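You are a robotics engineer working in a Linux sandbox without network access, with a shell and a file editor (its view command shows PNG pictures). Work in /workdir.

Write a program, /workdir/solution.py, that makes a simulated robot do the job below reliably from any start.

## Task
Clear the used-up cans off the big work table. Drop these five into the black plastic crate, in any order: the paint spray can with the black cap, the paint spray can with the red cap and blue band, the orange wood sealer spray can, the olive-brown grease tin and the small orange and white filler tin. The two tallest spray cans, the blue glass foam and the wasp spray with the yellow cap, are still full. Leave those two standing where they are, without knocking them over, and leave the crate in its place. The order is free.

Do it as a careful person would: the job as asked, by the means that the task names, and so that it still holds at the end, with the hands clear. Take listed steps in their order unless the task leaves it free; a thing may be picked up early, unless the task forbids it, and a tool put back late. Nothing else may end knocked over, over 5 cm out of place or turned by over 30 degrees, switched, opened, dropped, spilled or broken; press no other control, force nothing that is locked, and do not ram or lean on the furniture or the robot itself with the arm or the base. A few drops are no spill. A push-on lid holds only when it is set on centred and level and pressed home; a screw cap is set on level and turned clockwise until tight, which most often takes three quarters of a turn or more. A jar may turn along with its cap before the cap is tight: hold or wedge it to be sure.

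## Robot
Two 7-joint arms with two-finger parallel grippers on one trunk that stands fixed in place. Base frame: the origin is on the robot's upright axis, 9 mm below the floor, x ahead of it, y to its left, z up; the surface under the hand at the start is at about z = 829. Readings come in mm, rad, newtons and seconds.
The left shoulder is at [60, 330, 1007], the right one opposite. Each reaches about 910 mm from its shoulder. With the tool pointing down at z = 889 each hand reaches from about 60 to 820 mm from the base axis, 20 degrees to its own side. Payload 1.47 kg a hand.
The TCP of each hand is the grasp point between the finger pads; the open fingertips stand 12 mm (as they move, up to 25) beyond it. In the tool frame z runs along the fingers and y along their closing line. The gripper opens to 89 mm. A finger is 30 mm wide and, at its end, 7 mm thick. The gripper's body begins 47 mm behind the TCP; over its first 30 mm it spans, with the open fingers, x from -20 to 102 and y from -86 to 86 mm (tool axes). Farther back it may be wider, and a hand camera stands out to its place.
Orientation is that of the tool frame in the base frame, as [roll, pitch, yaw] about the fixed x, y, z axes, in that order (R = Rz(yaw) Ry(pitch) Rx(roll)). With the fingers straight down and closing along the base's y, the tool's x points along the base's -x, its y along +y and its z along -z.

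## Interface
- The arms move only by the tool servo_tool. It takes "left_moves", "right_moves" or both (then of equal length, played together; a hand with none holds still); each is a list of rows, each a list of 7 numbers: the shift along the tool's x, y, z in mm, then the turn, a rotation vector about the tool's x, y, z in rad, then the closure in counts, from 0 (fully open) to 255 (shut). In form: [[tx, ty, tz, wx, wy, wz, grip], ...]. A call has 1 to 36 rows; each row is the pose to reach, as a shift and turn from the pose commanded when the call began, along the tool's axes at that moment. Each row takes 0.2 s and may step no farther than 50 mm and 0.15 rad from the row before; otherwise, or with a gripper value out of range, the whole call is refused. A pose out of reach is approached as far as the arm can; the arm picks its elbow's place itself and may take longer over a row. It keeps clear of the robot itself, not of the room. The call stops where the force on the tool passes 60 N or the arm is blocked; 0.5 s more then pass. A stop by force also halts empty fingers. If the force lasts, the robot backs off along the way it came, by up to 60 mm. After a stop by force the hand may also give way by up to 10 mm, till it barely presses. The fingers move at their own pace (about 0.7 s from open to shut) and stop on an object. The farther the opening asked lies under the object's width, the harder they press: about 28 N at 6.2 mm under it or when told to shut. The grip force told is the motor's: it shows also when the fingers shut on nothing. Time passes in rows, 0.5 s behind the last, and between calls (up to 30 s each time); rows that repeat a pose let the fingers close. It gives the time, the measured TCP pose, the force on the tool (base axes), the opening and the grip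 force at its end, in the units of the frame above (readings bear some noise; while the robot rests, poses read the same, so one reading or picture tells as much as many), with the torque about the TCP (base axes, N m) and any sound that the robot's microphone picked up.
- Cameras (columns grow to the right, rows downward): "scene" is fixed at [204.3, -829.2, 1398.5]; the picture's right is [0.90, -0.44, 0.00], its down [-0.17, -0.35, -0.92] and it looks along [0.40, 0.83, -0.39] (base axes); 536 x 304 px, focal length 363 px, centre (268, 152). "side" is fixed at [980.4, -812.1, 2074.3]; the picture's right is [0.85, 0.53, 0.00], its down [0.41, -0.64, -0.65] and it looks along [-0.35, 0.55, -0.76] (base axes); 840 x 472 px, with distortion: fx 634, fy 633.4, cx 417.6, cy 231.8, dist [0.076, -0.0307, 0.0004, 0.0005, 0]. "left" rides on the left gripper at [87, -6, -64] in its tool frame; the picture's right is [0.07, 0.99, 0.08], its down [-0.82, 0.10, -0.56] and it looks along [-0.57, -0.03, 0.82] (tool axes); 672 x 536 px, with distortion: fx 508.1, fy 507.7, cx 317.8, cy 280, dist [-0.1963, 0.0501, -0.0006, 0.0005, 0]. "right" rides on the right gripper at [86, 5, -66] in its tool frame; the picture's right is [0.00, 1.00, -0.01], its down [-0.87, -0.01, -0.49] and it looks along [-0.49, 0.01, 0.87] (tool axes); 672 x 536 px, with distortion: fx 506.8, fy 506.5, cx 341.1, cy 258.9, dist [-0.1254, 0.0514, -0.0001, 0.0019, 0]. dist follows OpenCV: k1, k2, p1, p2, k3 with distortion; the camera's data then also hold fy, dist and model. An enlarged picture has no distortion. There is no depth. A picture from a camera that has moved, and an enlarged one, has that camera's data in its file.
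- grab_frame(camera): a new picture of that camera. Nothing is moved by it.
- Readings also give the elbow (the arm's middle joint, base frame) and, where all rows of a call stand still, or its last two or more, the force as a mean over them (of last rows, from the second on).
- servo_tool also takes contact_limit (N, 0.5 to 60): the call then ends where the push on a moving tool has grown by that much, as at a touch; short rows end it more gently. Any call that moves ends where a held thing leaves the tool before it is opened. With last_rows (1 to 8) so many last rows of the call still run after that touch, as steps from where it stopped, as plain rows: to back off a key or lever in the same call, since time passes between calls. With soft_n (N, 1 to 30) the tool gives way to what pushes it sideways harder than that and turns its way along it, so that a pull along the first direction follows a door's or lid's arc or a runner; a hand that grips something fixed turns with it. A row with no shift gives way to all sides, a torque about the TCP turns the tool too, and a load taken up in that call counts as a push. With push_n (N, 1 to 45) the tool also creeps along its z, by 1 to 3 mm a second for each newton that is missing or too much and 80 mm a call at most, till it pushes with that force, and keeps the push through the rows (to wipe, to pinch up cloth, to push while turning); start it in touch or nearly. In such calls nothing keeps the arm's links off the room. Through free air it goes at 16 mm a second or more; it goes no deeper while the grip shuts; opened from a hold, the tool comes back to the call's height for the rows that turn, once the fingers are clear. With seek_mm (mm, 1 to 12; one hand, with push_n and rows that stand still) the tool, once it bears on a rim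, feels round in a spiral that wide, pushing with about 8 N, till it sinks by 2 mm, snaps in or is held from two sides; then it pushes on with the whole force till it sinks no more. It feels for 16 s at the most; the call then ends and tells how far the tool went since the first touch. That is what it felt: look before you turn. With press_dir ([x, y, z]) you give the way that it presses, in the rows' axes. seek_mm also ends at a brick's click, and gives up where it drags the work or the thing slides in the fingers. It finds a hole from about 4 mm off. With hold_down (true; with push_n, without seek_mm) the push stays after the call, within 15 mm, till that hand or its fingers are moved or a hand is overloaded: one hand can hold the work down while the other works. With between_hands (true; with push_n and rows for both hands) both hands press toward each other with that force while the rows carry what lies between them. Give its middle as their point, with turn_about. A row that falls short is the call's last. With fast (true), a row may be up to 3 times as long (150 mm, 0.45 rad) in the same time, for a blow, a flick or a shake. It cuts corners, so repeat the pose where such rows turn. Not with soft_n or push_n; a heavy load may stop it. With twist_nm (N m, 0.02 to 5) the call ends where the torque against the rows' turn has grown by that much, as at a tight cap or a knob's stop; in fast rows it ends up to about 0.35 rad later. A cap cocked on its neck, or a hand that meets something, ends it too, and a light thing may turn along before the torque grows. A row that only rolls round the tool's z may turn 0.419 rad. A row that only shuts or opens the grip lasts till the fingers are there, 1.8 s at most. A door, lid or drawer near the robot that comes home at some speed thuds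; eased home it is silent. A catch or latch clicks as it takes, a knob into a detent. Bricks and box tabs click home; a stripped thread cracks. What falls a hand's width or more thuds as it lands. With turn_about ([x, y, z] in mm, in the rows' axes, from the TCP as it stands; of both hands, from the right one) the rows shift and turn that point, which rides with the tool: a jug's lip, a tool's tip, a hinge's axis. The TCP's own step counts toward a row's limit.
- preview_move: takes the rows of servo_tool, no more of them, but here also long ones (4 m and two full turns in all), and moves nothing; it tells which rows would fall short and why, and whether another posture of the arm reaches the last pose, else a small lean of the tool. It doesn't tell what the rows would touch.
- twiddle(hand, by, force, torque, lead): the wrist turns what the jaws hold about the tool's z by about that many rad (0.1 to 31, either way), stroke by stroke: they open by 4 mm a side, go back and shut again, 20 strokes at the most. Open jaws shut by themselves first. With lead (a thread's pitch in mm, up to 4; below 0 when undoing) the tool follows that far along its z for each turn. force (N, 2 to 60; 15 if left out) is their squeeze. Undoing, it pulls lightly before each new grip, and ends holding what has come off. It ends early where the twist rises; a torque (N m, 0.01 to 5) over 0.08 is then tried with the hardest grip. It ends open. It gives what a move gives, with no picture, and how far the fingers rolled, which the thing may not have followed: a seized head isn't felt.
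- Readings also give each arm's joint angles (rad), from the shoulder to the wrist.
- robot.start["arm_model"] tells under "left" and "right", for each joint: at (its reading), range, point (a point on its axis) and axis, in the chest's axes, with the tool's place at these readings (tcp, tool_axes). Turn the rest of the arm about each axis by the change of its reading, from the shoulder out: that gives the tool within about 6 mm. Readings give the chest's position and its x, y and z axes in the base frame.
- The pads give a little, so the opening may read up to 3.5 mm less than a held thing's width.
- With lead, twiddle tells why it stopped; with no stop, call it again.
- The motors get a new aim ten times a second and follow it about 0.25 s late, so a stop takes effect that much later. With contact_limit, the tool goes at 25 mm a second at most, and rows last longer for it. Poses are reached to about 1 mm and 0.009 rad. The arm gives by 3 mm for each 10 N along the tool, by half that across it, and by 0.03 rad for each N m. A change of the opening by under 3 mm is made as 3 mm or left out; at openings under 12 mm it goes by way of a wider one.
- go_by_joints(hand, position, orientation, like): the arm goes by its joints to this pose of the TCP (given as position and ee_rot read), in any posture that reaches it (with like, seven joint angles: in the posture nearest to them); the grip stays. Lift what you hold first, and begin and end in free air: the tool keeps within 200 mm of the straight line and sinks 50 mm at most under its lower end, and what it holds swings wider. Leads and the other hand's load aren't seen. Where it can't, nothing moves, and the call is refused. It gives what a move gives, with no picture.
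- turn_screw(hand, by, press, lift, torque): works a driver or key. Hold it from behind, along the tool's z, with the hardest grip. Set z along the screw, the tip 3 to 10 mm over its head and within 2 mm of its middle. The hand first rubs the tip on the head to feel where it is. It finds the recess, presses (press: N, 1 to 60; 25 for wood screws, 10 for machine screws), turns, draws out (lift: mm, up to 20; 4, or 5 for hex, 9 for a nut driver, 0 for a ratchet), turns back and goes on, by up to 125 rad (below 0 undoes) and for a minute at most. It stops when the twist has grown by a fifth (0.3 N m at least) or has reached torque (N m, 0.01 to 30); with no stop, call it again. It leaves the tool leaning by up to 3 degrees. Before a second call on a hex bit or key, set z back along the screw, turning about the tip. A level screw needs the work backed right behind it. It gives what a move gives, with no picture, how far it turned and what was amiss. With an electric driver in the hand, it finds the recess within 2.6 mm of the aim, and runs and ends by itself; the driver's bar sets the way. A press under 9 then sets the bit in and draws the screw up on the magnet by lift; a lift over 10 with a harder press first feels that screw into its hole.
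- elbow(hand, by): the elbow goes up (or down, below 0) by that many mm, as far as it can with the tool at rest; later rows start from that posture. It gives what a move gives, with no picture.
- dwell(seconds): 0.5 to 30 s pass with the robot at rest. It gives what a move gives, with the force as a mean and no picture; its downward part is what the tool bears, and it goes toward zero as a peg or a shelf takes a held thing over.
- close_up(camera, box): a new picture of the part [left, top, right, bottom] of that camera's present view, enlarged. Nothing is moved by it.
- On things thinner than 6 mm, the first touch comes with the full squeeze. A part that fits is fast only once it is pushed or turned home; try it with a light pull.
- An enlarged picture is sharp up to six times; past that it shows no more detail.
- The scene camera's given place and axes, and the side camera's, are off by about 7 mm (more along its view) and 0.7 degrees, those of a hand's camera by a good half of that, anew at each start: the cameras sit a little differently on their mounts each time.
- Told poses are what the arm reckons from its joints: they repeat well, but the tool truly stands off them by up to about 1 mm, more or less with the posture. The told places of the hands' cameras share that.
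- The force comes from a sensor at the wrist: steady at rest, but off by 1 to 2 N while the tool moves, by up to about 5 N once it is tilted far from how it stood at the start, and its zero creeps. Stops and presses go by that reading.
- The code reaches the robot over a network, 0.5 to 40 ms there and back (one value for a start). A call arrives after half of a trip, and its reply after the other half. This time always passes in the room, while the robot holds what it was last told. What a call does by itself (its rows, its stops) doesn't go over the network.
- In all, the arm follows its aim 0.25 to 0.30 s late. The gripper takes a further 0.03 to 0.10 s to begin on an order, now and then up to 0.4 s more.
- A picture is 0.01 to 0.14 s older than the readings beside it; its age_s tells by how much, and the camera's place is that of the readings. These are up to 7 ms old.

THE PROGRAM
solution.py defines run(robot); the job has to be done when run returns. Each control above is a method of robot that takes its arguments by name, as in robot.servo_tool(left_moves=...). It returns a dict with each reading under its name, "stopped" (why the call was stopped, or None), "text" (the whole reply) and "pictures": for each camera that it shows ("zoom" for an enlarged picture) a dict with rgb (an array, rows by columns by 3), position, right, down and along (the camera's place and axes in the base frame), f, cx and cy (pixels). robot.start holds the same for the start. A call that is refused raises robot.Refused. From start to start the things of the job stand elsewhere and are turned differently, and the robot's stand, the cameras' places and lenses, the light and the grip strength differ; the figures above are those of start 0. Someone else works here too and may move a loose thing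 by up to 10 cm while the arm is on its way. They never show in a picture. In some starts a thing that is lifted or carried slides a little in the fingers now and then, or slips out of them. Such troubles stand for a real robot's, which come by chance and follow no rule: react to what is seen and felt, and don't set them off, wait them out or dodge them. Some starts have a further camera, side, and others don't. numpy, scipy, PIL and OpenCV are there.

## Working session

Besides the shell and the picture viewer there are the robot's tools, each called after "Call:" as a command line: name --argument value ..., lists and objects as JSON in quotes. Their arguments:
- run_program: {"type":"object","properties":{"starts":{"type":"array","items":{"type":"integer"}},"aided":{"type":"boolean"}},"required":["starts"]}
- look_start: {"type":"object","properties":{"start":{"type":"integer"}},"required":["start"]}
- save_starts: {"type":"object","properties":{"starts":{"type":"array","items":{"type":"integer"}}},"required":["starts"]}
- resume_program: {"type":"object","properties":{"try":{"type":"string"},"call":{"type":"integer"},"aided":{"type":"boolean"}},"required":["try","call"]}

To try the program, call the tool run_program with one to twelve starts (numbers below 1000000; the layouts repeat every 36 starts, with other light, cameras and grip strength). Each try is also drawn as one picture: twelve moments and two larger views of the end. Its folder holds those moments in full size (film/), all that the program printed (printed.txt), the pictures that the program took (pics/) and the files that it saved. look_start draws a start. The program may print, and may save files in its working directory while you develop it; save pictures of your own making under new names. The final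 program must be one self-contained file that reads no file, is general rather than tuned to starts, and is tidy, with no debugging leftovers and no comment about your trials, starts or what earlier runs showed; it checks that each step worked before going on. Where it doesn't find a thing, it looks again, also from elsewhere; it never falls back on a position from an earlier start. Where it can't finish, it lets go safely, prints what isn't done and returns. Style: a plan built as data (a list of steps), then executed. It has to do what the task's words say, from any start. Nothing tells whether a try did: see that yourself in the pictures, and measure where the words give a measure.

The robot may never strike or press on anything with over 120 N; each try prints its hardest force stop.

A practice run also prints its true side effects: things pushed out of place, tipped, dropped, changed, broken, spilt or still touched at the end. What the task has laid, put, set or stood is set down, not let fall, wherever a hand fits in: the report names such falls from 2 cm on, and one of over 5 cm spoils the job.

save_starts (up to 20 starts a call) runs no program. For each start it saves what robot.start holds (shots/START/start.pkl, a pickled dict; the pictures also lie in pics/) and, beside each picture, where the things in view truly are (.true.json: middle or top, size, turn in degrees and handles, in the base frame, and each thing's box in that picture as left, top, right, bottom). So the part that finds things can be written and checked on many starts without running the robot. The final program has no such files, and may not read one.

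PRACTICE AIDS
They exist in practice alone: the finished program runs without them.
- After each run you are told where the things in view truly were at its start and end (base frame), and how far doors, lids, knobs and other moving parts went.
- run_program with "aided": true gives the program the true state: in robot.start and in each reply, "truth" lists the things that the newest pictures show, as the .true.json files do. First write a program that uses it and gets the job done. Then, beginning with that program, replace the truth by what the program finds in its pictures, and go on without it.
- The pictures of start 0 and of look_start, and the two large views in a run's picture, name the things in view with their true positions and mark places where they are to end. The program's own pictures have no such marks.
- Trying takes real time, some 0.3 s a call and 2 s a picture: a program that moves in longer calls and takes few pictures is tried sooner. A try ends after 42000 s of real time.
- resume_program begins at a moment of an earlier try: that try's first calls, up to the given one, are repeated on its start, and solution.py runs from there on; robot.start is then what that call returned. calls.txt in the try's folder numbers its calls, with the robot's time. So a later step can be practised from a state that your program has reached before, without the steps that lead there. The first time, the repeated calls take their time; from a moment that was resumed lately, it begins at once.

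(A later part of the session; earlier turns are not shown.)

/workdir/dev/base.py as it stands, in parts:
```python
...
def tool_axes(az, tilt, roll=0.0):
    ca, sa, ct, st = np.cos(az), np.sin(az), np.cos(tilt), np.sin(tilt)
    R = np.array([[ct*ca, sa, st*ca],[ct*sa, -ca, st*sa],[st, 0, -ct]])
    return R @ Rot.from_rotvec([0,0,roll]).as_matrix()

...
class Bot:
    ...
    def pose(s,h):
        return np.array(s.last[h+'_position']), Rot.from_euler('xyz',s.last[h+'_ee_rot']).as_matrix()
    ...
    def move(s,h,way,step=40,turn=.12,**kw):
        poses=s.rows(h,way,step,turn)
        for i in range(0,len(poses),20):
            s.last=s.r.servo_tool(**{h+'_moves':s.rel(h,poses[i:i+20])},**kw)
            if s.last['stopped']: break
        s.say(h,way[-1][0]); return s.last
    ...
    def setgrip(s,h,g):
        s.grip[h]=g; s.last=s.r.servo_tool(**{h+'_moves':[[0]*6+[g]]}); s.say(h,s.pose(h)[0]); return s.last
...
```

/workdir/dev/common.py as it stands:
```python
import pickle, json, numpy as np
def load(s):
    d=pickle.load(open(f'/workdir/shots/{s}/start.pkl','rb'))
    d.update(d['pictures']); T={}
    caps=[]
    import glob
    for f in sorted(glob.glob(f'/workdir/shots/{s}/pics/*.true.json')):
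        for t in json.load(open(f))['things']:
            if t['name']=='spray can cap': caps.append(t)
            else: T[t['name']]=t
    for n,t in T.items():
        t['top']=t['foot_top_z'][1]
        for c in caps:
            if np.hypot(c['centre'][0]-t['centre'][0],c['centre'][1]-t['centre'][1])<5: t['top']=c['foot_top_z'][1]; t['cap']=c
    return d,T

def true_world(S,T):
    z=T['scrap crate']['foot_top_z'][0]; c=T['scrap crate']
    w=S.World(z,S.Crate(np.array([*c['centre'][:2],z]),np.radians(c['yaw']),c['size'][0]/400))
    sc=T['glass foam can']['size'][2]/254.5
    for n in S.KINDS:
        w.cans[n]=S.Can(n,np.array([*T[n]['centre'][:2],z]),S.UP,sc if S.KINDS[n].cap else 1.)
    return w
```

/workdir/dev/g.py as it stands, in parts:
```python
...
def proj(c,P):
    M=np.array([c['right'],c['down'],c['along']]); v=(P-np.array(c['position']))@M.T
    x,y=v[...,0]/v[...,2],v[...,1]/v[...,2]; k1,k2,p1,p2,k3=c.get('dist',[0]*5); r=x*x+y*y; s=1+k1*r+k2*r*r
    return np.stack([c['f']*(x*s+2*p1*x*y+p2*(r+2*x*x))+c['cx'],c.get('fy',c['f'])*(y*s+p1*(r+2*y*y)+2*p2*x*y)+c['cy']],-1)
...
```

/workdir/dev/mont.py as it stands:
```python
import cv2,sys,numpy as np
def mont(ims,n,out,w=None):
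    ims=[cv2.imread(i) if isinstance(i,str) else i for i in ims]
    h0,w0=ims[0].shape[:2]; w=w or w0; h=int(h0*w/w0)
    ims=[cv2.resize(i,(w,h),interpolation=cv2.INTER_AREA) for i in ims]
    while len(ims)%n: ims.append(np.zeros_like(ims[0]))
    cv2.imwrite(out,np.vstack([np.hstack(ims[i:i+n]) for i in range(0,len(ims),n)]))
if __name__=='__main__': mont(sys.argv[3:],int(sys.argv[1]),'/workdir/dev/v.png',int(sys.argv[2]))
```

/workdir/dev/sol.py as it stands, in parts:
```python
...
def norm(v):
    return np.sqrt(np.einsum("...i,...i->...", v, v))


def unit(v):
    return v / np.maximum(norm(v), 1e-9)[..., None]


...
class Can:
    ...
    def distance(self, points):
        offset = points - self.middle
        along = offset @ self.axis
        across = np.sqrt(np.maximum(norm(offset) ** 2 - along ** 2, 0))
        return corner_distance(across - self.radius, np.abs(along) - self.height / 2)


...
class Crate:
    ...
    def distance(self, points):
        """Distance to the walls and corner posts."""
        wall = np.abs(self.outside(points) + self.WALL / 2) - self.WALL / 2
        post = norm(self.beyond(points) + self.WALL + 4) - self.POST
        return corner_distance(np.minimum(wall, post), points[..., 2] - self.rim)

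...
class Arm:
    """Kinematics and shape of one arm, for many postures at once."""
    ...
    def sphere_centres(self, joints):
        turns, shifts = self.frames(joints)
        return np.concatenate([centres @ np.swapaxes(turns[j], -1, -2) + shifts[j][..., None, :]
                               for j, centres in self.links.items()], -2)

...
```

Call:
run_program --starts '[0,1,2,3]' --aided true

```text
start 0: the program ran to its end; ended at 153 s after 71 calls; force stops 0; side effects: spray can/cap was pushed out of place; spray can/cap came off; picture: runs/005_start0/film.png
truly, at the start (base frame, mm): black paint can middle [500.0, 424.0, 911.0], turned -78.0 degrees; scrap crate middle [863.0, 17.0, 910.0], turned -81.0 degrees; red paint can middle [436.0, -312.0, 920.0], turned -59.0 degrees; wood sealer can middle [512.0, 212.0, 918.0], turned -173.0 degrees; grease tin middle [376.0, 314.0, 904.0], turned 51.0 degrees; filler tin middle [465.0, -47.0, 894.0], turned -12.0 degrees; glass foam can middle [515.0, 111.0, 949.0], turned 56.0 degrees; wasp spray can middle [606.0, -237.0, 947.0], turned 111.0 degrees; spray can cap middle [515.0, 111.0, 1063.0], turned 56.0 degrees; spray can cap middle [512.0, 212.0, 1000.0], turned -173.0 degrees; spray can cap middle [436.0, -312.0, 1005.0], turned -59.0 degrees; spray can cap middle [606.0, -237.0, 1058.0], turned 111.0 degrees; spray can cap middle [500.0, 424.0, 986.0], turned -78.0 degrees
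truly, at the end (base frame, mm): black paint can middle [810.0, -67.0, 922.0], turned -68.0 degrees; scrap crate middle [862.0, 17.0, 910.0], turned -81.0 degrees; red paint can middle [836.0, 35.0, 932.0], turned -6.0 degrees; wood sealer can middle [786.0, 118.0, 930.0], turned -114.0 degrees; grease tin middle [914.0, 137.0, 915.0], turned -4.0 degrees; filler tin middle [918.0, -83.0, 905.0], turned 0.0 degrees; glass foam can middle [515.0, 111.0, 949.0], turned 56.0 degrees; wasp spray can middle [606.0, -237.0, 947.0], turned 111.0 degrees; spray can cap middle [606.0, -237.0, 1058.0], turned 111.0 degrees; spray can cap middle [515.0, 111.0, 1063.0], turned 56.0 degrees
truly, parts that move: left screw slides from 0 (shut) to 22 (open) mm: 0 at the start, 0 to 0 on the way, 0 at the end; right screw slides from 0 (shut) to 22 (open) mm: 0 at the start, 0 to 0 on the way, 0 at the end; nail slides from 0 (shut) to 22 (open) mm: 0 at the start, 0 to 0 on the way, 0 at the end
STOP lift None [ -4.23791923  -5.53681655 -20.11528644]
STOP carry None [ 2.31341254  2.76885251 11.27633887]
red pa l dq 0.08 wt 23.6 [(-3, 2, 60.7), (-14, 2, 60.7), (-15, 2, 60.7)] fall 15 -> tilt 0 d 6
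black  l dq 0.03 wt 3.3 [(-5, 1, 60.7), (-4, 1, 60.7), (-5, 1, 60.7)] fall 65 -> tilt 0 d 17
wood s l dq 0.04 wt 4.2 [(0, 1, 61.0), (-5, 7, 61.0), (-5, 7, 61.0)] fall 45 -> tilt 0 d 3
grease l dq 0.01 wt 2.3 [(-1, 0, 55.5), (-4, 7, 55.5), (-4, 8, 55.5)] fall 100 -> tilt 0 d 6
filler r dq 0.01 wt 2.2 [(-1, 0, 61.0), (-5, 7, 61.0), (-5, 7, 61.0)] fall 98 -> tilt 0 d 20

start 1: the program crashed; ended at 42 s after 18 calls; force stops 0; side effects: none; picture: runs/005_start1/film.png
truly, at the start (base frame, mm): black paint can middle [417.0, 370.0, 912.0], turned -45.0 degrees; scrap crate middle [832.0, 78.0, 904.0], turned 105.0 degrees; red paint can middle [518.0, -370.0, 923.0], turned 152.0 degrees; wood sealer can middle [563.0, 96.0, 920.0], turned 61.0 degrees; grease tin middle [376.0, 212.0, 897.0], turned 143.0 degrees; filler tin middle [389.0, -123.0, 887.0], turned 180.0 degrees; glass foam can middle [555.0, 253.0, 954.0], turned 5.0 degrees; wasp spray can middle [683.0, -218.0, 952.0], turned -99.0 degrees; spray can cap middle [555.0, 253.0, 1078.0], turned 5.0 degrees; spray can cap middle [518.0, -370.0, 1015.0], turned 152.0 degrees; spray can cap middle [417.0, 370.0, 994.0], turned -45.0 degrees; spray can cap middle [683.0, -218.0, 1073.0], turned -99.0 degrees; spray can cap middle [563.0, 96.0, 1010.0], turned 61.0 degrees
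truly, at the end (base frame, mm): black paint can middle [871.0, 96.0, 924.0], turned -27.0 degrees; scrap crate middle [832.0, 78.0, 904.0], turned 105.0 degrees; red paint can middle [518.0, -370.0, 923.0], turned 152.0 degrees; wood sealer can middle [563.0, 96.0, 920.0], turned 61.0 degrees; grease tin middle [376.0, 212.0, 897.0], turned 143.0 degrees; filler tin middle [389.0, -123.0, 887.0], turned 180.0 degrees; glass foam can middle [555.0, 253.0, 954.0], turned 5.0 degrees; wasp spray can middle [683.0, -218.0, 952.0], turned -99.0 degrees; spray can cap middle [555.0, 253.0, 1078.0], turned 4.0 degrees; spray can cap middle [518.0, -370.0, 1015.0], turned 152.0 degrees; spray can cap middle [683.0, -218.0, 1073.0], turned -99.0 degrees; spray can cap middle [563.0, 96.0, 1010.0], turned 61.0 degrees
truly, parts that move: left screw slides from 0 (shut) to 22 (open) mm: 0 at the start, 0 to 0 on the way, 0 at the end; right screw slides from 0 (shut) to 22 (open) mm: 0 at the start, 0 to 0 on the way, 0 at the end; nail slides from 0 (shut) to 22 (open) mm: 0 at the start, 0 to 0 on the way, 0 at the end
STOP lower stopped in row 4 (left hand): the arm was blocked; the commanded pose is now the measured one [ 0.438246    0.14086513 68.22186786]
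Traceback (most recent call last):
  File "solution.py", line 651, in run
    print(f'{n[:6]} {h[0]} dq {dq:.2f} wt {wt:.1f} {rel} fall {fall:.0f} -> tilt {w.cans[n].t["tilt"]} d {norm((w.cans[n].foot-can.foot)[:2]):.0f}')
                                                               ^^^^
UnboundLocalError: cannot access local variable 'fall' where it is not associated with a value

start 2: the program ran to its end; ended at 158 s after 71 calls; force stops 0; side effects: none; picture: runs/005_start2/film.png
truly, at the start (base frame, mm): black paint can middle [521.0, 447.0, 903.0], turned -104.0 degrees; scrap crate middle [850.0, 52.0, 896.0], turned -85.0 degrees; red paint can middle [444.0, -296.0, 913.0], turned -98.0 degrees; wood sealer can middle [461.0, 49.0, 911.0], turned 122.0 degrees; grease tin middle [473.0, 186.0, 892.0], turned 61.0 degrees; filler tin middle [656.0, -34.0, 882.0], turned -5.0 degrees; glass foam can middle [578.0, 92.0, 943.0], turned -70.0 degrees; wasp spray can middle [555.0, -188.0, 941.0], turned 62.0 degrees; spray can cap middle [461.0, 49.0, 996.0], turned 122.0 degrees; spray can cap middle [578.0, 92.0, 1062.0], turned -70.0 degrees; spray can cap middle [555.0, -188.0, 1057.0], turned 62.0 degrees; spray can cap middle [444.0, -296.0, 1002.0], turned -98.0 degrees; spray can cap middle [521.0, 447.0, 981.0], turned -104.0 degrees
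truly, at the end (base frame, mm): black paint can middle [816.0, 144.0, 860.0], turned -45.0 degrees; scrap crate middle [851.0, 52.0, 896.0], turned -85.0 degrees; red paint can middle [804.0, 40.0, 924.0], turned -44.0 degrees; wood sealer can middle [759.0, 179.0, 922.0], turned 84.0 degrees; grease tin middle [801.0, -58.0, 903.0], turned 58.0 degrees; filler tin middle [881.0, 54.0, 859.0], turned -164.0 degrees; glass foam can middle [578.0, 92.0, 943.0], turned -70.0 degrees; wasp spray can middle [555.0, -188.0, 941.0], turned 62.0 degrees; spray can cap middle [555.0, -188.0, 1057.0], turned 62.0 degrees; spray can cap middle [578.0, 92.0, 1062.0], turned -70.0 degrees
truly, parts that move: nail slides from 0 (shut) to 22 (open) mm: 0 at the start, 0 to 0 on the way, 0 at the end; teal drill trigger slides from 0 (shut) to 8 (open) mm: -0 at the start, -0 to -0 on the way, -0 at the end
red pa r dq 0.01 wt 2.3 [(0, 0, 64.1), (-5, 7, 64.1), (-6, 7, 64.1)] fall 28 -> tilt 0 d 9
wood s l dq 0.00 wt 2.1 [(0, 0, 64.1), (-5, 7, 64.1), (-5, 7, 64.1)] fall 14 -> tilt 0 d 91
black  l dq 0.02 wt 1.8 [(0, 0, 64.1), (-4, 7, 64.1), (-5, 7, 64.1)] fall 100 -> tilt 90 d 78
grease r dq 0.02 wt 1.6 [(0, 0, 55.7), (0, 0, 55.7), (0, 0, 55.7)] fall 99 -> tilt 0 d 2
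   >>> filler tin back off 153.5 black paint can [829. 120. 815.] [816. 144. 818.] 90
filler l dq 0.04 wt 2.5 [(0, 0, 61.9), (-5, 7, 61.9), (-4, 7, 61.9)] fall 99 -> tilt 90 d 96

start 3: the program ran to its end; ended at 157 s after 71 calls; force stops 0; side effects: spray can/cap was pushed out of place; spray can/cap came off; picture: runs/005_start3/film.png
truly, at the start (base frame, mm): black paint can middle [489.0, -27.0, 902.0], turned -70.0 degrees; scrap crate middle [813.0, -167.0, 900.0], turned 85.0 degrees; red paint can middle [457.0, -598.0, 912.0], turned 171.0 degrees; wood sealer can middle [587.0, -90.0, 909.0], turned -136.0 degrees; grease tin middle [577.0, 52.0, 892.0], turned 177.0 degrees; filler tin middle [355.0, -234.0, 882.0], turned 14.0 degrees; glass foam can middle [349.0, 94.0, 942.0], turned 51.0 degrees; wasp spray can middle [469.0, -323.0, 939.0], turned 164.0 degrees; spray can cap middle [349.0, 94.0, 1059.0], turned 51.0 degrees; spray can cap middle [469.0, -323.0, 1054.0], turned 164.0 degrees; spray can cap middle [489.0, -27.0, 979.0], turned -70.0 degrees; spray can cap middle [587.0, -90.0, 994.0], turned -136.0 degrees
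truly, at the end (base frame, mm): black paint can middle [817.0, -94.0, 914.0], turned -64.0 degrees; scrap crate middle [813.0, -167.0, 900.0], turned 85.0 degrees; red paint can middle [847.0, -208.0, 923.0], turned 145.0 degrees; wood sealer can middle [751.0, -216.0, 921.0], turned -130.0 degrees; grease tin middle [867.0, -284.0, 904.0], turned 120.0 degrees; filler tin middle [741.0, -65.0, 894.0], turned 89.0 degrees; glass foam can middle [349.0, 94.0, 942.0], turned 51.0 degrees; wasp spray can middle [469.0, -323.0, 939.0], turned 164.0 degrees; spray can cap middle [469.0, -323.0, 1054.0], turned 164.0 degrees; spray can cap middle [349.0, 94.0, 1059.0], turned 51.0 degrees
truly, parts that move: teal drill trigger slides from 0 (shut) to 8 (open) mm: -0 at the start, -0 to -0 on the way, -0 at the end
red pa r dq 0.01 wt 4.4 [(-1, 1, 62.8), (-5, 7, 62.8), (-6, 7, 62.8)] fall -1 -> tilt 0 d 3
black  r dq 0.01 wt 4.6 [(-1, 0, 62.8), (-7, 1, 62.8), (-7, 1, 62.8)] fall 63 -> tilt 0 d 2
wood s r dq 0.04 wt 3.4 [(0, 0, 63.2), (1, 0, 63.2), (1, 0, 63.2)] fall 46 -> tilt 0 d 2
filler l dq 0.03 wt 4.9 [(-1, 0, 62.0), (-2, 0, 62.0), (-2, 1, 62.0)] fall 69 -> tilt 0 d 3
grease r dq 0.02 wt 4.6 [(0, 0, 55.2), (-1, 0, 55.2), (0, 0, 55.2)] fall 139 -> tilt 0 d 2
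```

```bash
cd /workdir/runs; ls 005_start0/film; cat 005_start1/calls.txt | tail -8
```

```text
00_0s.png
01_18s.png
02_33s.png
03_38s.png
04_52s.png
05_65s.png
06_82s.png
07_96s.png
08_109s.png
09_119s.png
10_135s.png
11_153s.png
11 26.0 s servo_tool
12 28.9 s servo_tool
13 29.9 s dwell
14 35.2 s servo_tool
15 36.5 s servo_tool
16 37.4 s servo_tool
17 39.4 s servo_tool
18 41.9 s go_by_joints
```

View /workdir/runs/005_start0/film.png

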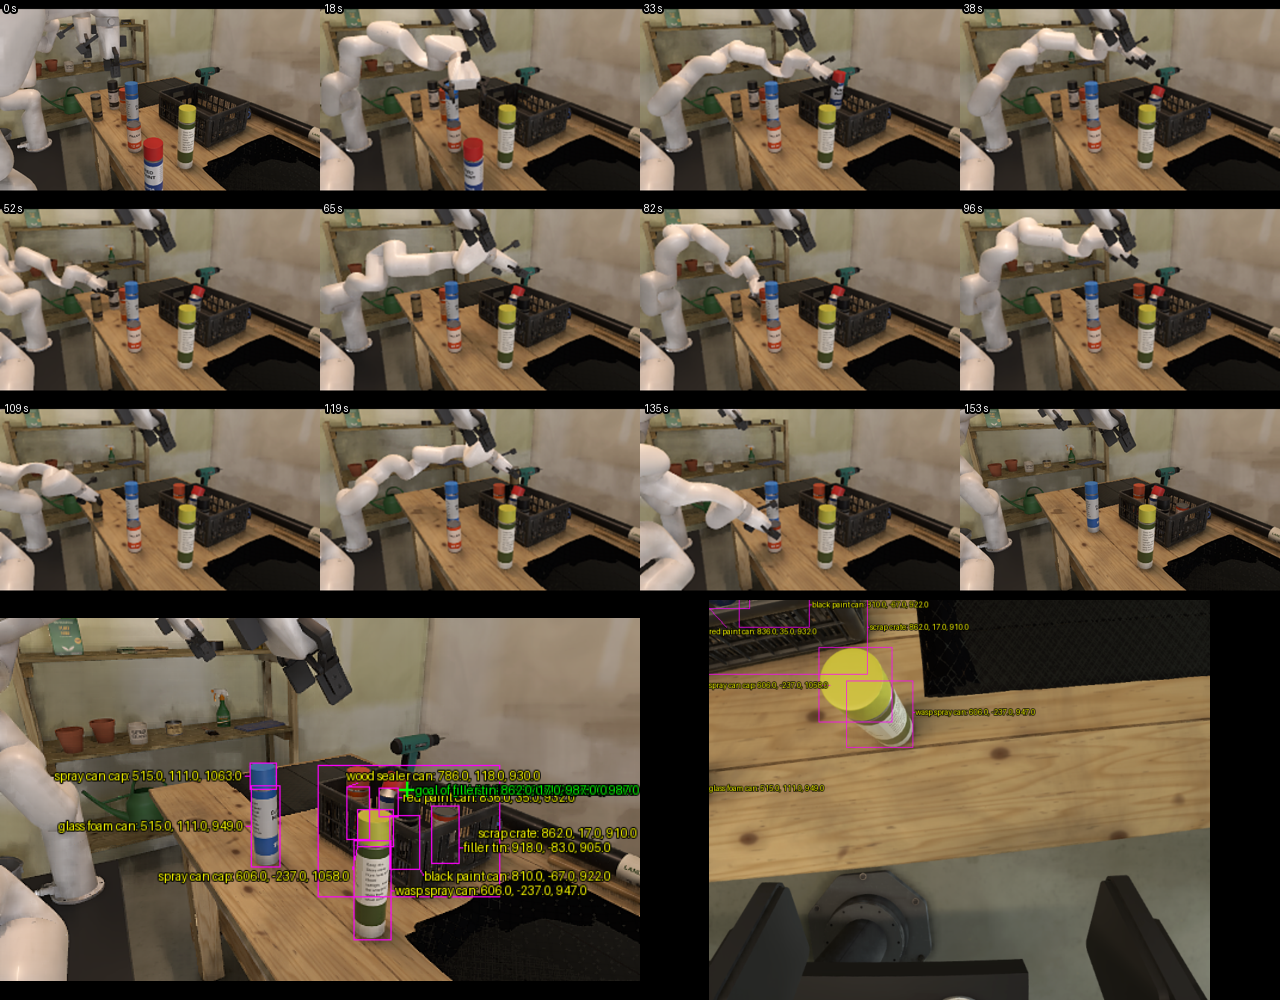

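View /workdir/runs/005_start3/film.png

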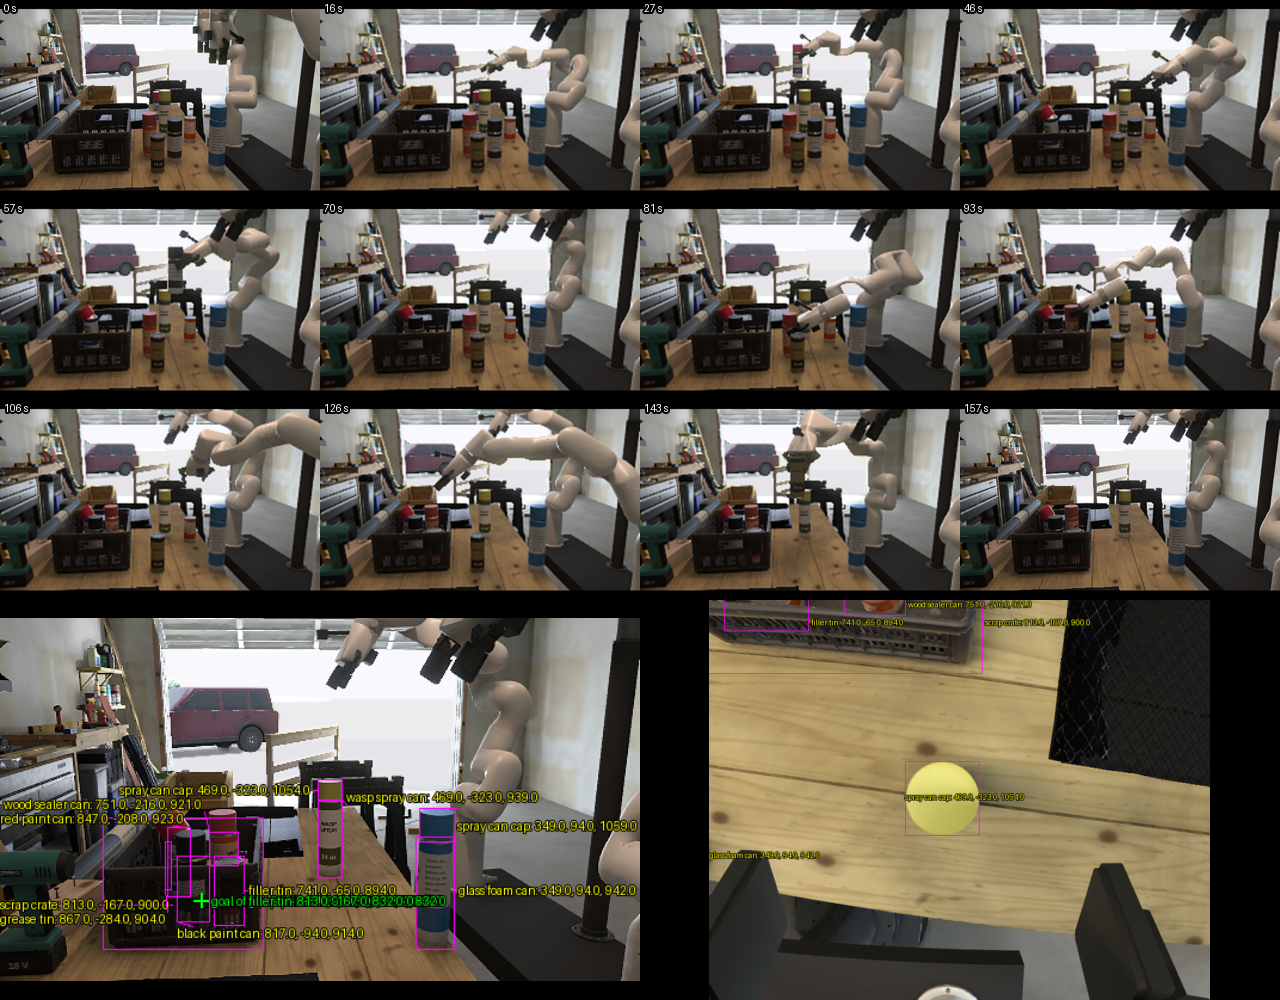

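```bash
cd /workdir/dev; sed -n 7,20p ../runs/005_start3/calls.txt; cat > e4.py <<'E'

D=np.radians
def run(robot):
    b=Bot(robot); b.grip['right']=255
    b.move('left',[([720,40,1170],tool_axes(D(-62),D(88)))])
    def shot(tag):
        r=robot.grab_frame(camera='left')
        print(tag,b.last['right_ft_force'],[(t['name'][:3],t['centre'],t['tilt']) for t in r['truth'] if t['centre'][0]>800 and t['name'][:3] in('red','spr')])
    shot('lowered')
    b.setgrip('right',0); shot('open')
    p,R=b.pose('right')
    for k in (15,30,45):
        b.move('right',[(p-k*R[:,2],R)]); shot(k)
    b.move('right',[(p-45*R[:,2]+[0,0,100],R)]); shot('up')
E
cat base.py e4.py > ../solution.py
```

```text
7 15.9 s servo_tool
8 18.5 s servo_tool
9 20.2 s servo_tool
10 21.2 s dwell
11 23.0 s servo_tool
12 25.8 s servo_tool
13 26.8 s dwell
14 31.5 s servo_tool
15 33.9 s servo_tool
16 35.1 s servo_tool
17 36.4 s servo_tool
18 38.4 s servo_tool
19 40.5 s go_by_joints
20 46.3 s servo_tool
```

Call:
resume_program --try "005_start3" --call 15 --aided true

```text
start 3: the program ran to its end; ended at 43 s after 12 calls; force stops 0; side effects: none; picture: runs/006_start3/film.png
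truly, at the start (base frame, mm): black paint can middle [489.0, -27.0, 902.0], turned -70.0 degrees; scrap crate middle [813.0, -167.0, 900.0], turned 85.0 degrees; red paint can middle [457.0, -598.0, 912.0], turned 171.0 degrees; wood sealer can middle [587.0, -90.0, 909.0], turned -136.0 degrees; grease tin middle [577.0, 52.0, 892.0], turned 177.0 degrees; filler tin middle [355.0, -234.0, 882.0], turned 14.0 degrees; glass foam can middle [349.0, 94.0, 942.0], turned 51.0 degrees; wasp spray can middle [469.0, -323.0, 939.0], turned 164.0 degrees; spray can cap middle [349.0, 94.0, 1059.0], turned 51.0 degrees; spray can cap middle [469.0, -323.0, 1054.0], turned 164.0 degrees; spray can cap middle [489.0, -27.0, 979.0], turned -70.0 degrees; spray can cap middle [587.0, -90.0, 994.0], turned -136.0 degrees
truly, at the end (base frame, mm): black paint can middle [489.0, -27.0, 902.0], turned -70.0 degrees; scrap crate middle [813.0, -167.0, 900.0], turned 85.0 degrees; red paint can middle [846.0, -208.0, 923.0], turned 145.0 degrees; wood sealer can middle [587.0, -90.0, 909.0], turned -136.0 degrees; grease tin middle [577.0, 52.0, 892.0], turned 177.0 degrees; filler tin middle [355.0, -234.0, 882.0], turned 14.0 degrees; glass foam can middle [349.0, 94.0, 942.0], turned 51.0 degrees; wasp spray can middle [469.0, -323.0, 939.0], turned 164.0 degrees; spray can cap middle [846.0, -208.0, 1011.0], turned 145.0 degrees; spray can cap middle [587.0, -90.0, 994.0], turned -136.0 degrees; spray can cap middle [489.0, -27.0, 979.0], turned -70.0 degrees; nail middle [1082.0, -187.0, 890.0], slid to 0.0 (shut 0.0, open 22.0); tape measure middle [1042.0, -301.0, 849.0], turned -104.0 degrees; right screw middle [1100.0, -124.0, 893.0], slid to 0.0 (shut 0.0, open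 22.0); post block middle [1098.0, -129.0, 849.0], turned -105.0 degrees; spray can cap middle [469.0, -323.0, 1054.0], turned 164.0 degrees
truly, parts that move: teal drill trigger slides from 0 (shut) to 8 (open) mm: -0 at the start, -0 to -0 on the way, -0 at the end; nail slides from 0 (shut) to 22 (open) mm: 0 at the start, 0 to 0 on the way, 0 at the end; right screw slides from 0 (shut) to 22 (open) mm: 0 at the start, 0 to 0 on the way, 0 at the end; left screw slides from 0 (shut) to 22 (open) mm: 0 at the start, 0 to 0 on the way, 0 at the end
left t 37.2 aim [ 720   40 1170] err [1.1 0.7 0. ] q [0.571, 0.374, -0.449, 1.609, 1.941, 1.023, -1.993] F [-0.6, 0.4, 0.4] gap 88.8 0.1 None []
lowered [-0.6, -0.1, 0.0] [('red', [859.0, -208.0, 926.0], 8), ('spr', [870.0, -208.0, 1013.0], 8)]
right t 39.3 aim [ 858. -209.  966.] err [0. 0. 0.] q [0.597, 0.857, -0.581, 1.403, 0.22, 0.077, 0.293] F [-0.2, -0.1, 1.4] gap 88.8 0.1 None []
open [-0.2, -0.1, 1.4] [('red', [858.0, -208.0, 926.0], 7), ('spr', [868.0, -209.0, 1013.0], 7)]
right t 40.1 aim [ 846. -208.  974.] err [ 0.5 -0.7 -0.8] q [0.632, 0.81, -0.6, 1.47, 0.215, 0.063, 0.293] F [-0.3, -0.1, 0.5] gap 88.8 0.0 None []
15 [-0.3, -0.1, 0.5] [('red', [851.0, -209.0, 925.0], 3), ('spr', [855.0, -210.0, 1012.0], 3)]
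right t 41.0 aim [ 834. -206.  983.] err [ 0.1  0.3 -0.8] q [0.677, 0.764, -0.632, 1.534, 0.208, 0.056, 0.297] F [0.7, -0.2, 0.3] gap 88.8 0.0 None []
30 [0.7, -0.2, 0.3] [('red', [846.0, -208.0, 923.0], 0), ('spr', [846.0, -208.0, 1011.0], 0)]
right t 42.0 aim [ 822. -205.  991.] err [ 0.3 -0.  -0.1] q [0.719, 0.719, -0.661, 1.592, 0.201, 0.051, 0.3] F [0.6, -0.2, 0.2] gap 88.8 0.1 None []
45 [0.6, -0.2, 0.2] [('red', [846.0, -208.0, 923.0], 0), ('spr', [846.0, -208.0, 1011.0], 0)]
right t 43.2 aim [ 822. -205. 1091.] err [-0.5 -0.3 -0.9] q [0.744, 0.606, -0.717, 1.471, 0.154, 0.274, 0.286] F [0.8, -0.1, -0.2] gap 88.8 0.0 None []
up [0.8, -0.1, -0.2] [('red', [846.0, -208.0, 923.0], 0), ('spr', [846.0, -208.0, 1011.0], 0)]
```

```bash
cd /workdir/dev; cat > e4.py <<'E'

D=np.radians
def run(robot):
    def shot(tag):
        r=robot.grab_frame(camera='right')
        print(tag,[(t['name'][:3],t['centre'],t['tilt']) for t in r['truth'] if t['centre'][0]>780 and t['name'][:3] in('red','spr')])
    for i in range(4):
        shot(i); robot.dwell(seconds=.5)
E
cat base.py e4.py > ../solution.py; python3 - <<'E'
import cv2
from mont import mont
a=[cv2.imread(f'../runs/005_start0/film/{n}.png') for n in('02_33s','03_38s')]
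import glob
b=sorted(glob.glob('../runs/005_start1/film/*'));print(b,a[0].shape)
mont(a+b[-4:],2,'v.png')
E
```

```text
['../runs/005_start1/film/00_0s.png', '../runs/005_start1/film/01_6s.png', '../runs/005_start1/film/02_6s.png', '../runs/005_start1/film/03_20s.png', '../runs/005_start1/film/04_20s.png', '../runs/005_start1/film/05_26s.png', '../runs/005_start1/film/06_26s.png', '../runs/005_start1/film/07_35s.png', '../runs/005_start1/film/08_35s.png', '../runs/005_start1/film/09_42s.png', '../runs/005_start1/film/10_42s.png', '../runs/005_start1/film/11_42s.png'] (400, 640, 3)
```

Call:
resume_program --try "005_start3" --call 17 --aided true

```text
start 3: the program ran to its end; ended at 41 s after 8 calls; force stops 0; side effects: spray can/cap was pushed out of place; spray can/cap came off; the hand isn't clear of spray can; picture: runs/007_start3/film.png
truly, at the start (base frame, mm): black paint can middle [489.0, -27.0, 902.0], turned -70.0 degrees; scrap crate middle [813.0, -167.0, 900.0], turned 85.0 degrees; red paint can middle [457.0, -598.0, 912.0], turned 171.0 degrees; wood sealer can middle [587.0, -90.0, 909.0], turned -136.0 degrees; grease tin middle [577.0, 52.0, 892.0], turned 177.0 degrees; filler tin middle [355.0, -234.0, 882.0], turned 14.0 degrees; glass foam can middle [349.0, 94.0, 942.0], turned 51.0 degrees; wasp spray can middle [469.0, -323.0, 939.0], turned 164.0 degrees; spray can cap middle [349.0, 94.0, 1059.0], turned 51.0 degrees; spray can cap middle [469.0, -323.0, 1054.0], turned 164.0 degrees; spray can cap middle [489.0, -27.0, 979.0], turned -70.0 degrees; spray can cap middle [587.0, -90.0, 994.0], turned -136.0 degrees
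truly, at the end (base frame, mm): black paint can middle [489.0, -27.0, 902.0], turned -70.0 degrees; scrap crate middle [813.0, -167.0, 900.0], turned 85.0 degrees; red paint can middle [847.0, -208.0, 923.0], turned 145.0 degrees; wood sealer can middle [587.0, -90.0, 909.0], turned -136.0 degrees; grease tin middle [577.0, 52.0, 892.0], turned 177.0 degrees; filler tin middle [355.0, -234.0, 882.0], turned 14.0 degrees; glass foam can middle [349.0, 94.0, 942.0], turned 51.0 degrees; wasp spray can middle [469.0, -323.0, 939.0], turned 164.0 degrees; spray can cap middle [867.0, -211.0, 1004.0], turned 138.0 degrees; spray can cap middle [587.0, -90.0, 994.0], turned -136.0 degrees; nail middle [1082.0, -187.0, 890.0], slid to 0.0 (shut 0.0, open 22.0); tape measure middle [1042.0, -301.0, 849.0], turned -104.0 degrees; right screw middle [1100.0, -124.0, 893.0], slid to 0.0 (shut 0.0, open 22.0); post block middle [1098.0, -129.0, 849.0], turned -105.0 degrees; teal drill middle [1092.0, 44.0, 948.0], turned -6.0 degrees; spray can cap middle [349.0, 94.0, 1059.0], turned 51.0 degrees
truly, parts that move: teal drill trigger slides from 0 (shut) to 8 (open) mm: -0 at the start, -0 to -0 on the way, -0 at the end; nail slides from 0 (shut) to 22 (open) mm: 0 at the start, 0 to 0 on the way, 0 at the end; right screw slides from 0 (shut) to 22 (open) mm: 0 at the start, 0 to 0 on the way, 0 at the end
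0 [('red', [847.0, -208.0, 924.0], 0), ('spr', [868.0, -210.0, 1004.0], 33)]
1 [('red', [847.0, -208.0, 923.0], 0), ('spr', [867.0, -211.0, 1004.0], 33)]
2 [('red', [847.0, -208.0, 923.0], 0), ('spr', [867.0, -211.0, 1004.0], 33)]
3 [('red', [847.0, -208.0, 923.0], 0), ('spr', [867.0, -211.0, 1004.0], 33)]
```

View /workdir/dev/v.png

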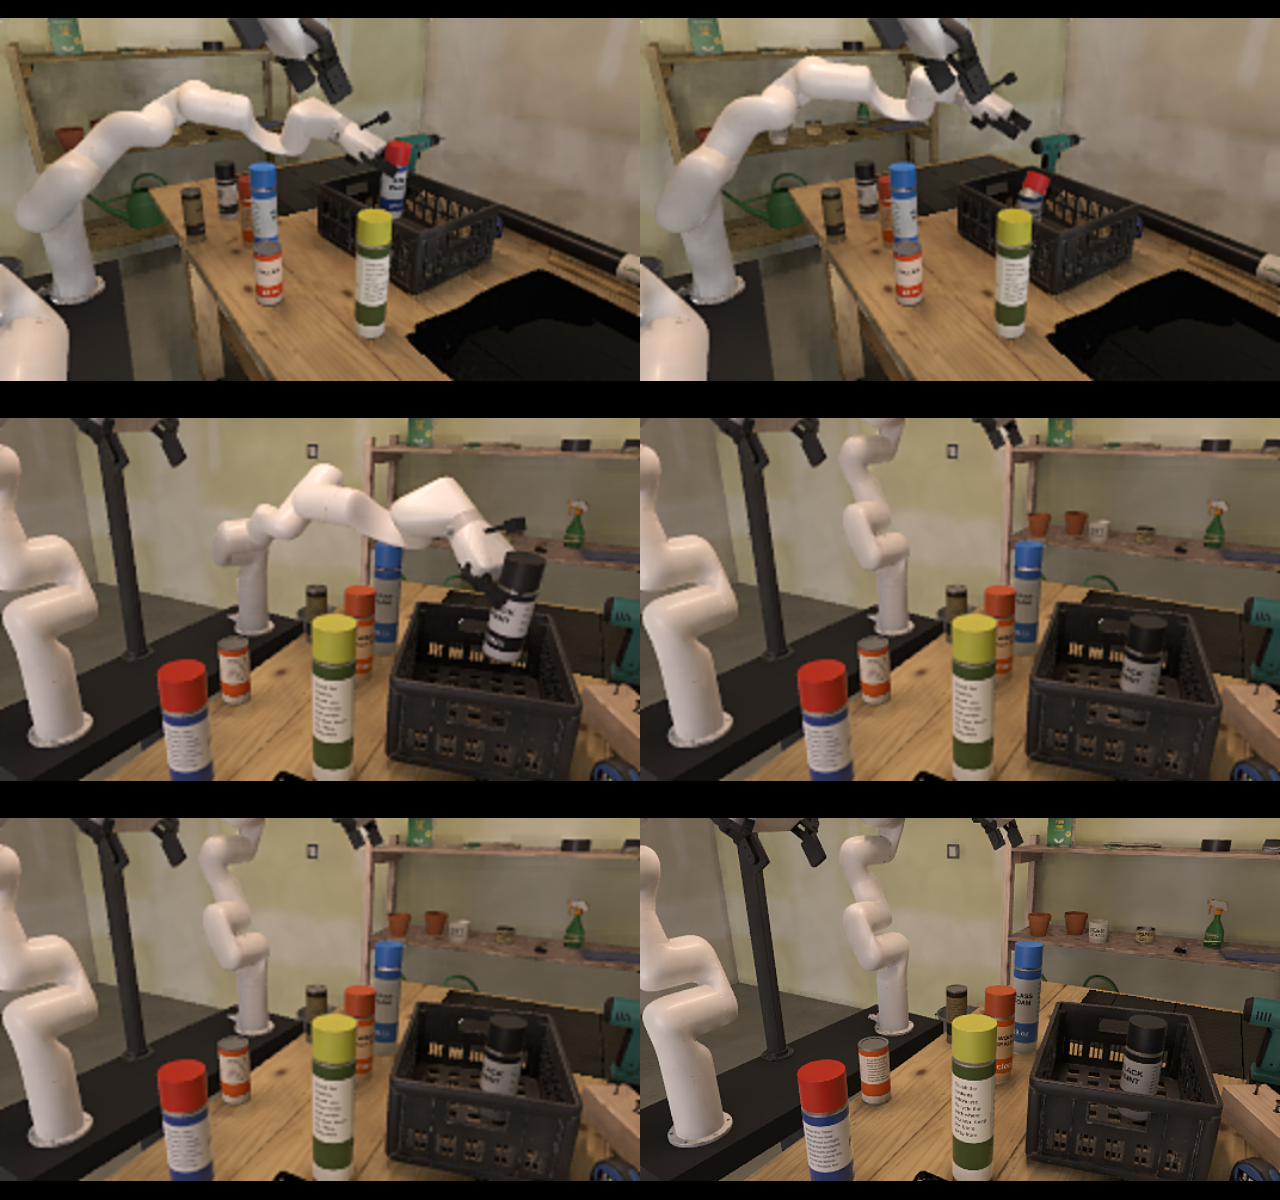

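```bash
cd /workdir/dev; cat > e4.py <<'E'

D=np.radians
def run(robot):
    b=Bot(robot); out=[]; print(robot.start['text'][:420])
    r=robot.grab_frame(camera='side'); out.append((b.q('left'),r['pictures']['side']))
    b.move('right',[([520,130,1380],tool_axes(D(60),D(45)))])
    r=robot.grab_frame(camera='right'); out.append((b.q('left'),r['pictures']['right']))
    b.move('right',[([560,-130,1200],tool_axes(D(80),D(100)))])
    r=robot.grab_frame(camera='right'); out.append((b.q('left'),r['pictures']['right']))
    pickle.dump(out,open('arm.pkl','wb'))
E
cat base.py e4.py > ../solution.py
cat > g4.py <<'E'
from g import proj
from sol import *
from common import *
from mont import mont
import sys
def draw(im,c,P,rad):
    m=np.zeros(im.shape[:2],np.uint8)
    U=unit(np.random.randn(300,3))
    for p,r in zip(P,rad):
        v=(p-c['position']); 
        if v@c['along']<.7*np.linalg.norm(v): continue
        cv2.fillConvexPoly(m,cv2.convexHull(proj(c,p+r*U).astype(np.int32)),255)
    cv2.drawContours(im,cv2.findContours(m,1,1)[0],-1,(0,255,0),1)
d,T=load(1);a=Arm(d,'left');ims=[]
for q,c in pickle.load(open(sys.argv[1],'rb')):
    im=c['rgb'][...,::-1].copy(); draw(im,c,a.sphere_centres(q),a.radii); ims.append(im)
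import sol; w=true_world(sol,T); print(np.round(w.distance(a.sphere_centres(q))-a.radii))
mont(ims[1:],2,'v.png',672)
E
```

```text
(no output)
```

Call:
resume_program --try "005_start1" --call 15 --aided true

```text
start 1: the program ran to its end; ended at 44 s after 5 calls; force stops 0; side effects: spray can is still touched; spray can/cap is still touched; picture: runs/008_start1/film.png
truly, at the start (base frame, mm): black paint can middle [417.0, 370.0, 912.0], turned -45.0 degrees; scrap crate middle [832.0, 78.0, 904.0], turned 105.0 degrees; red paint can middle [518.0, -370.0, 923.0], turned 152.0 degrees; wood sealer can middle [563.0, 96.0, 920.0], turned 61.0 degrees; grease tin middle [376.0, 212.0, 897.0], turned 143.0 degrees; filler tin middle [389.0, -123.0, 887.0], turned 180.0 degrees; glass foam can middle [555.0, 253.0, 954.0], turned 5.0 degrees; wasp spray can middle [683.0, -218.0, 952.0], turned -99.0 degrees; spray can cap middle [555.0, 253.0, 1078.0], turned 5.0 degrees; spray can cap middle [518.0, -370.0, 1015.0], turned 152.0 degrees; spray can cap middle [417.0, 370.0, 994.0], turned -45.0 degrees; spray can cap middle [683.0, -218.0, 1073.0], turned -99.0 degrees; spray can cap middle [563.0, 96.0, 1010.0], turned 61.0 degrees
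truly, at the end (base frame, mm): black paint can middle [878.0, 92.0, 1011.0], turned -29.0 degrees; scrap crate middle [832.0, 78.0, 904.0], turned 105.0 degrees; red paint can middle [518.0, -370.0, 923.0], turned 152.0 degrees; wood sealer can middle [563.0, 96.0, 920.0], turned 61.0 degrees; grease tin middle [376.0, 212.0, 897.0], turned 143.0 degrees; filler tin middle [389.0, -123.0, 887.0], turned 180.0 degrees; glass foam can middle [555.0, 253.0, 954.0], turned 5.0 degrees; wasp spray can middle [683.0, -218.0, 952.0], turned -99.0 degrees; spray can cap middle [886.0, 87.0, 1093.0], turned -29.0 degrees; spray can cap middle [683.0, -218.0, 1073.0], turned -99.0 degrees; left screw middle [1066.0, 203.0, 898.0], slid to 0.0 (shut 0.0, open 22.0); right screw middle [1100.0, 153.0, 898.0], slid to 0.0 (shut 0.0, open 22.0); spray can cap middle [563.0, 96.0, 1010.0], turned 61.0 degrees; post block middle [1103.0, 149.0, 854.0], turned -55.0 degrees; spray can cap middle [518.0, -370.0, 1015.0], turned 152.0 degrees; nail middle [1137.0, 100.0, 896.0], slid to 0.0 (shut 0.0, open 22.0)
truly, parts that move: left screw slides from 0 (shut) to 22 (open) mm: 0 at the start, 0 to 0 on the way, 0 at the end; right screw slides from 0 (shut) to 22 (open) mm: 0 at the start, 0 to 0 on the way, 0 at the end; nail slides from 0 (shut) to 22 (open) mm: 0 at the start, 0 to 0 on the way, 0 at the end
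time_s: 36.5
left_position: [873.1, 93.6, 1043.1]
left_ee_rot: [-3.138, -0.958, -0.542]
left_ft_force: [0.5, -0.9, -5.3]
left_moment: [0.04, 0.0, 0.06]
left_finger_gap: 67.2
left_finger_force: 27.7
left_joint angles: [0.592, 0.974, -0.721, 0.929, 1.309, 0.649, -0.929]
left_elbow: [298.9, 210.9, 1139.1]
right_position: [449.8, -330.1, 1330.3]
right_ee_rot: [-3.138, -0.522, 0.0]
right_ft_force: [0.3, 0.5, 0.0]
right_mo
right t 40.3 aim [ 520  130 1380] err [ -2.  -11.5  -1.6] q [0.597, 0.536, 0.323, 0.393, -0.017, 1.468, -0.213] F [0.1, 0.5, -0.1] gap 88.8 0.1 None []
right t 43.8 aim [ 560 -130 1200] err [ 1.7  3.4 -1.5] q [-0.086, 0.026, 0.007, 2.073, 1.775, 1.58, -2.107] F [0.1, 0.3, -0.5] gap 88.8 0.0 None []
```

```bash
cd /workdir/dev; python3 g4.py ../runs/008_start1/arm.pkl
```

```text
[230. 172. 169. 156. 137. 119. 101. 116. 138. 133.  99.  69.  46.  52.
  92. 100. 115.  81.  58.  74.  94. 106. 123. 117.]
```

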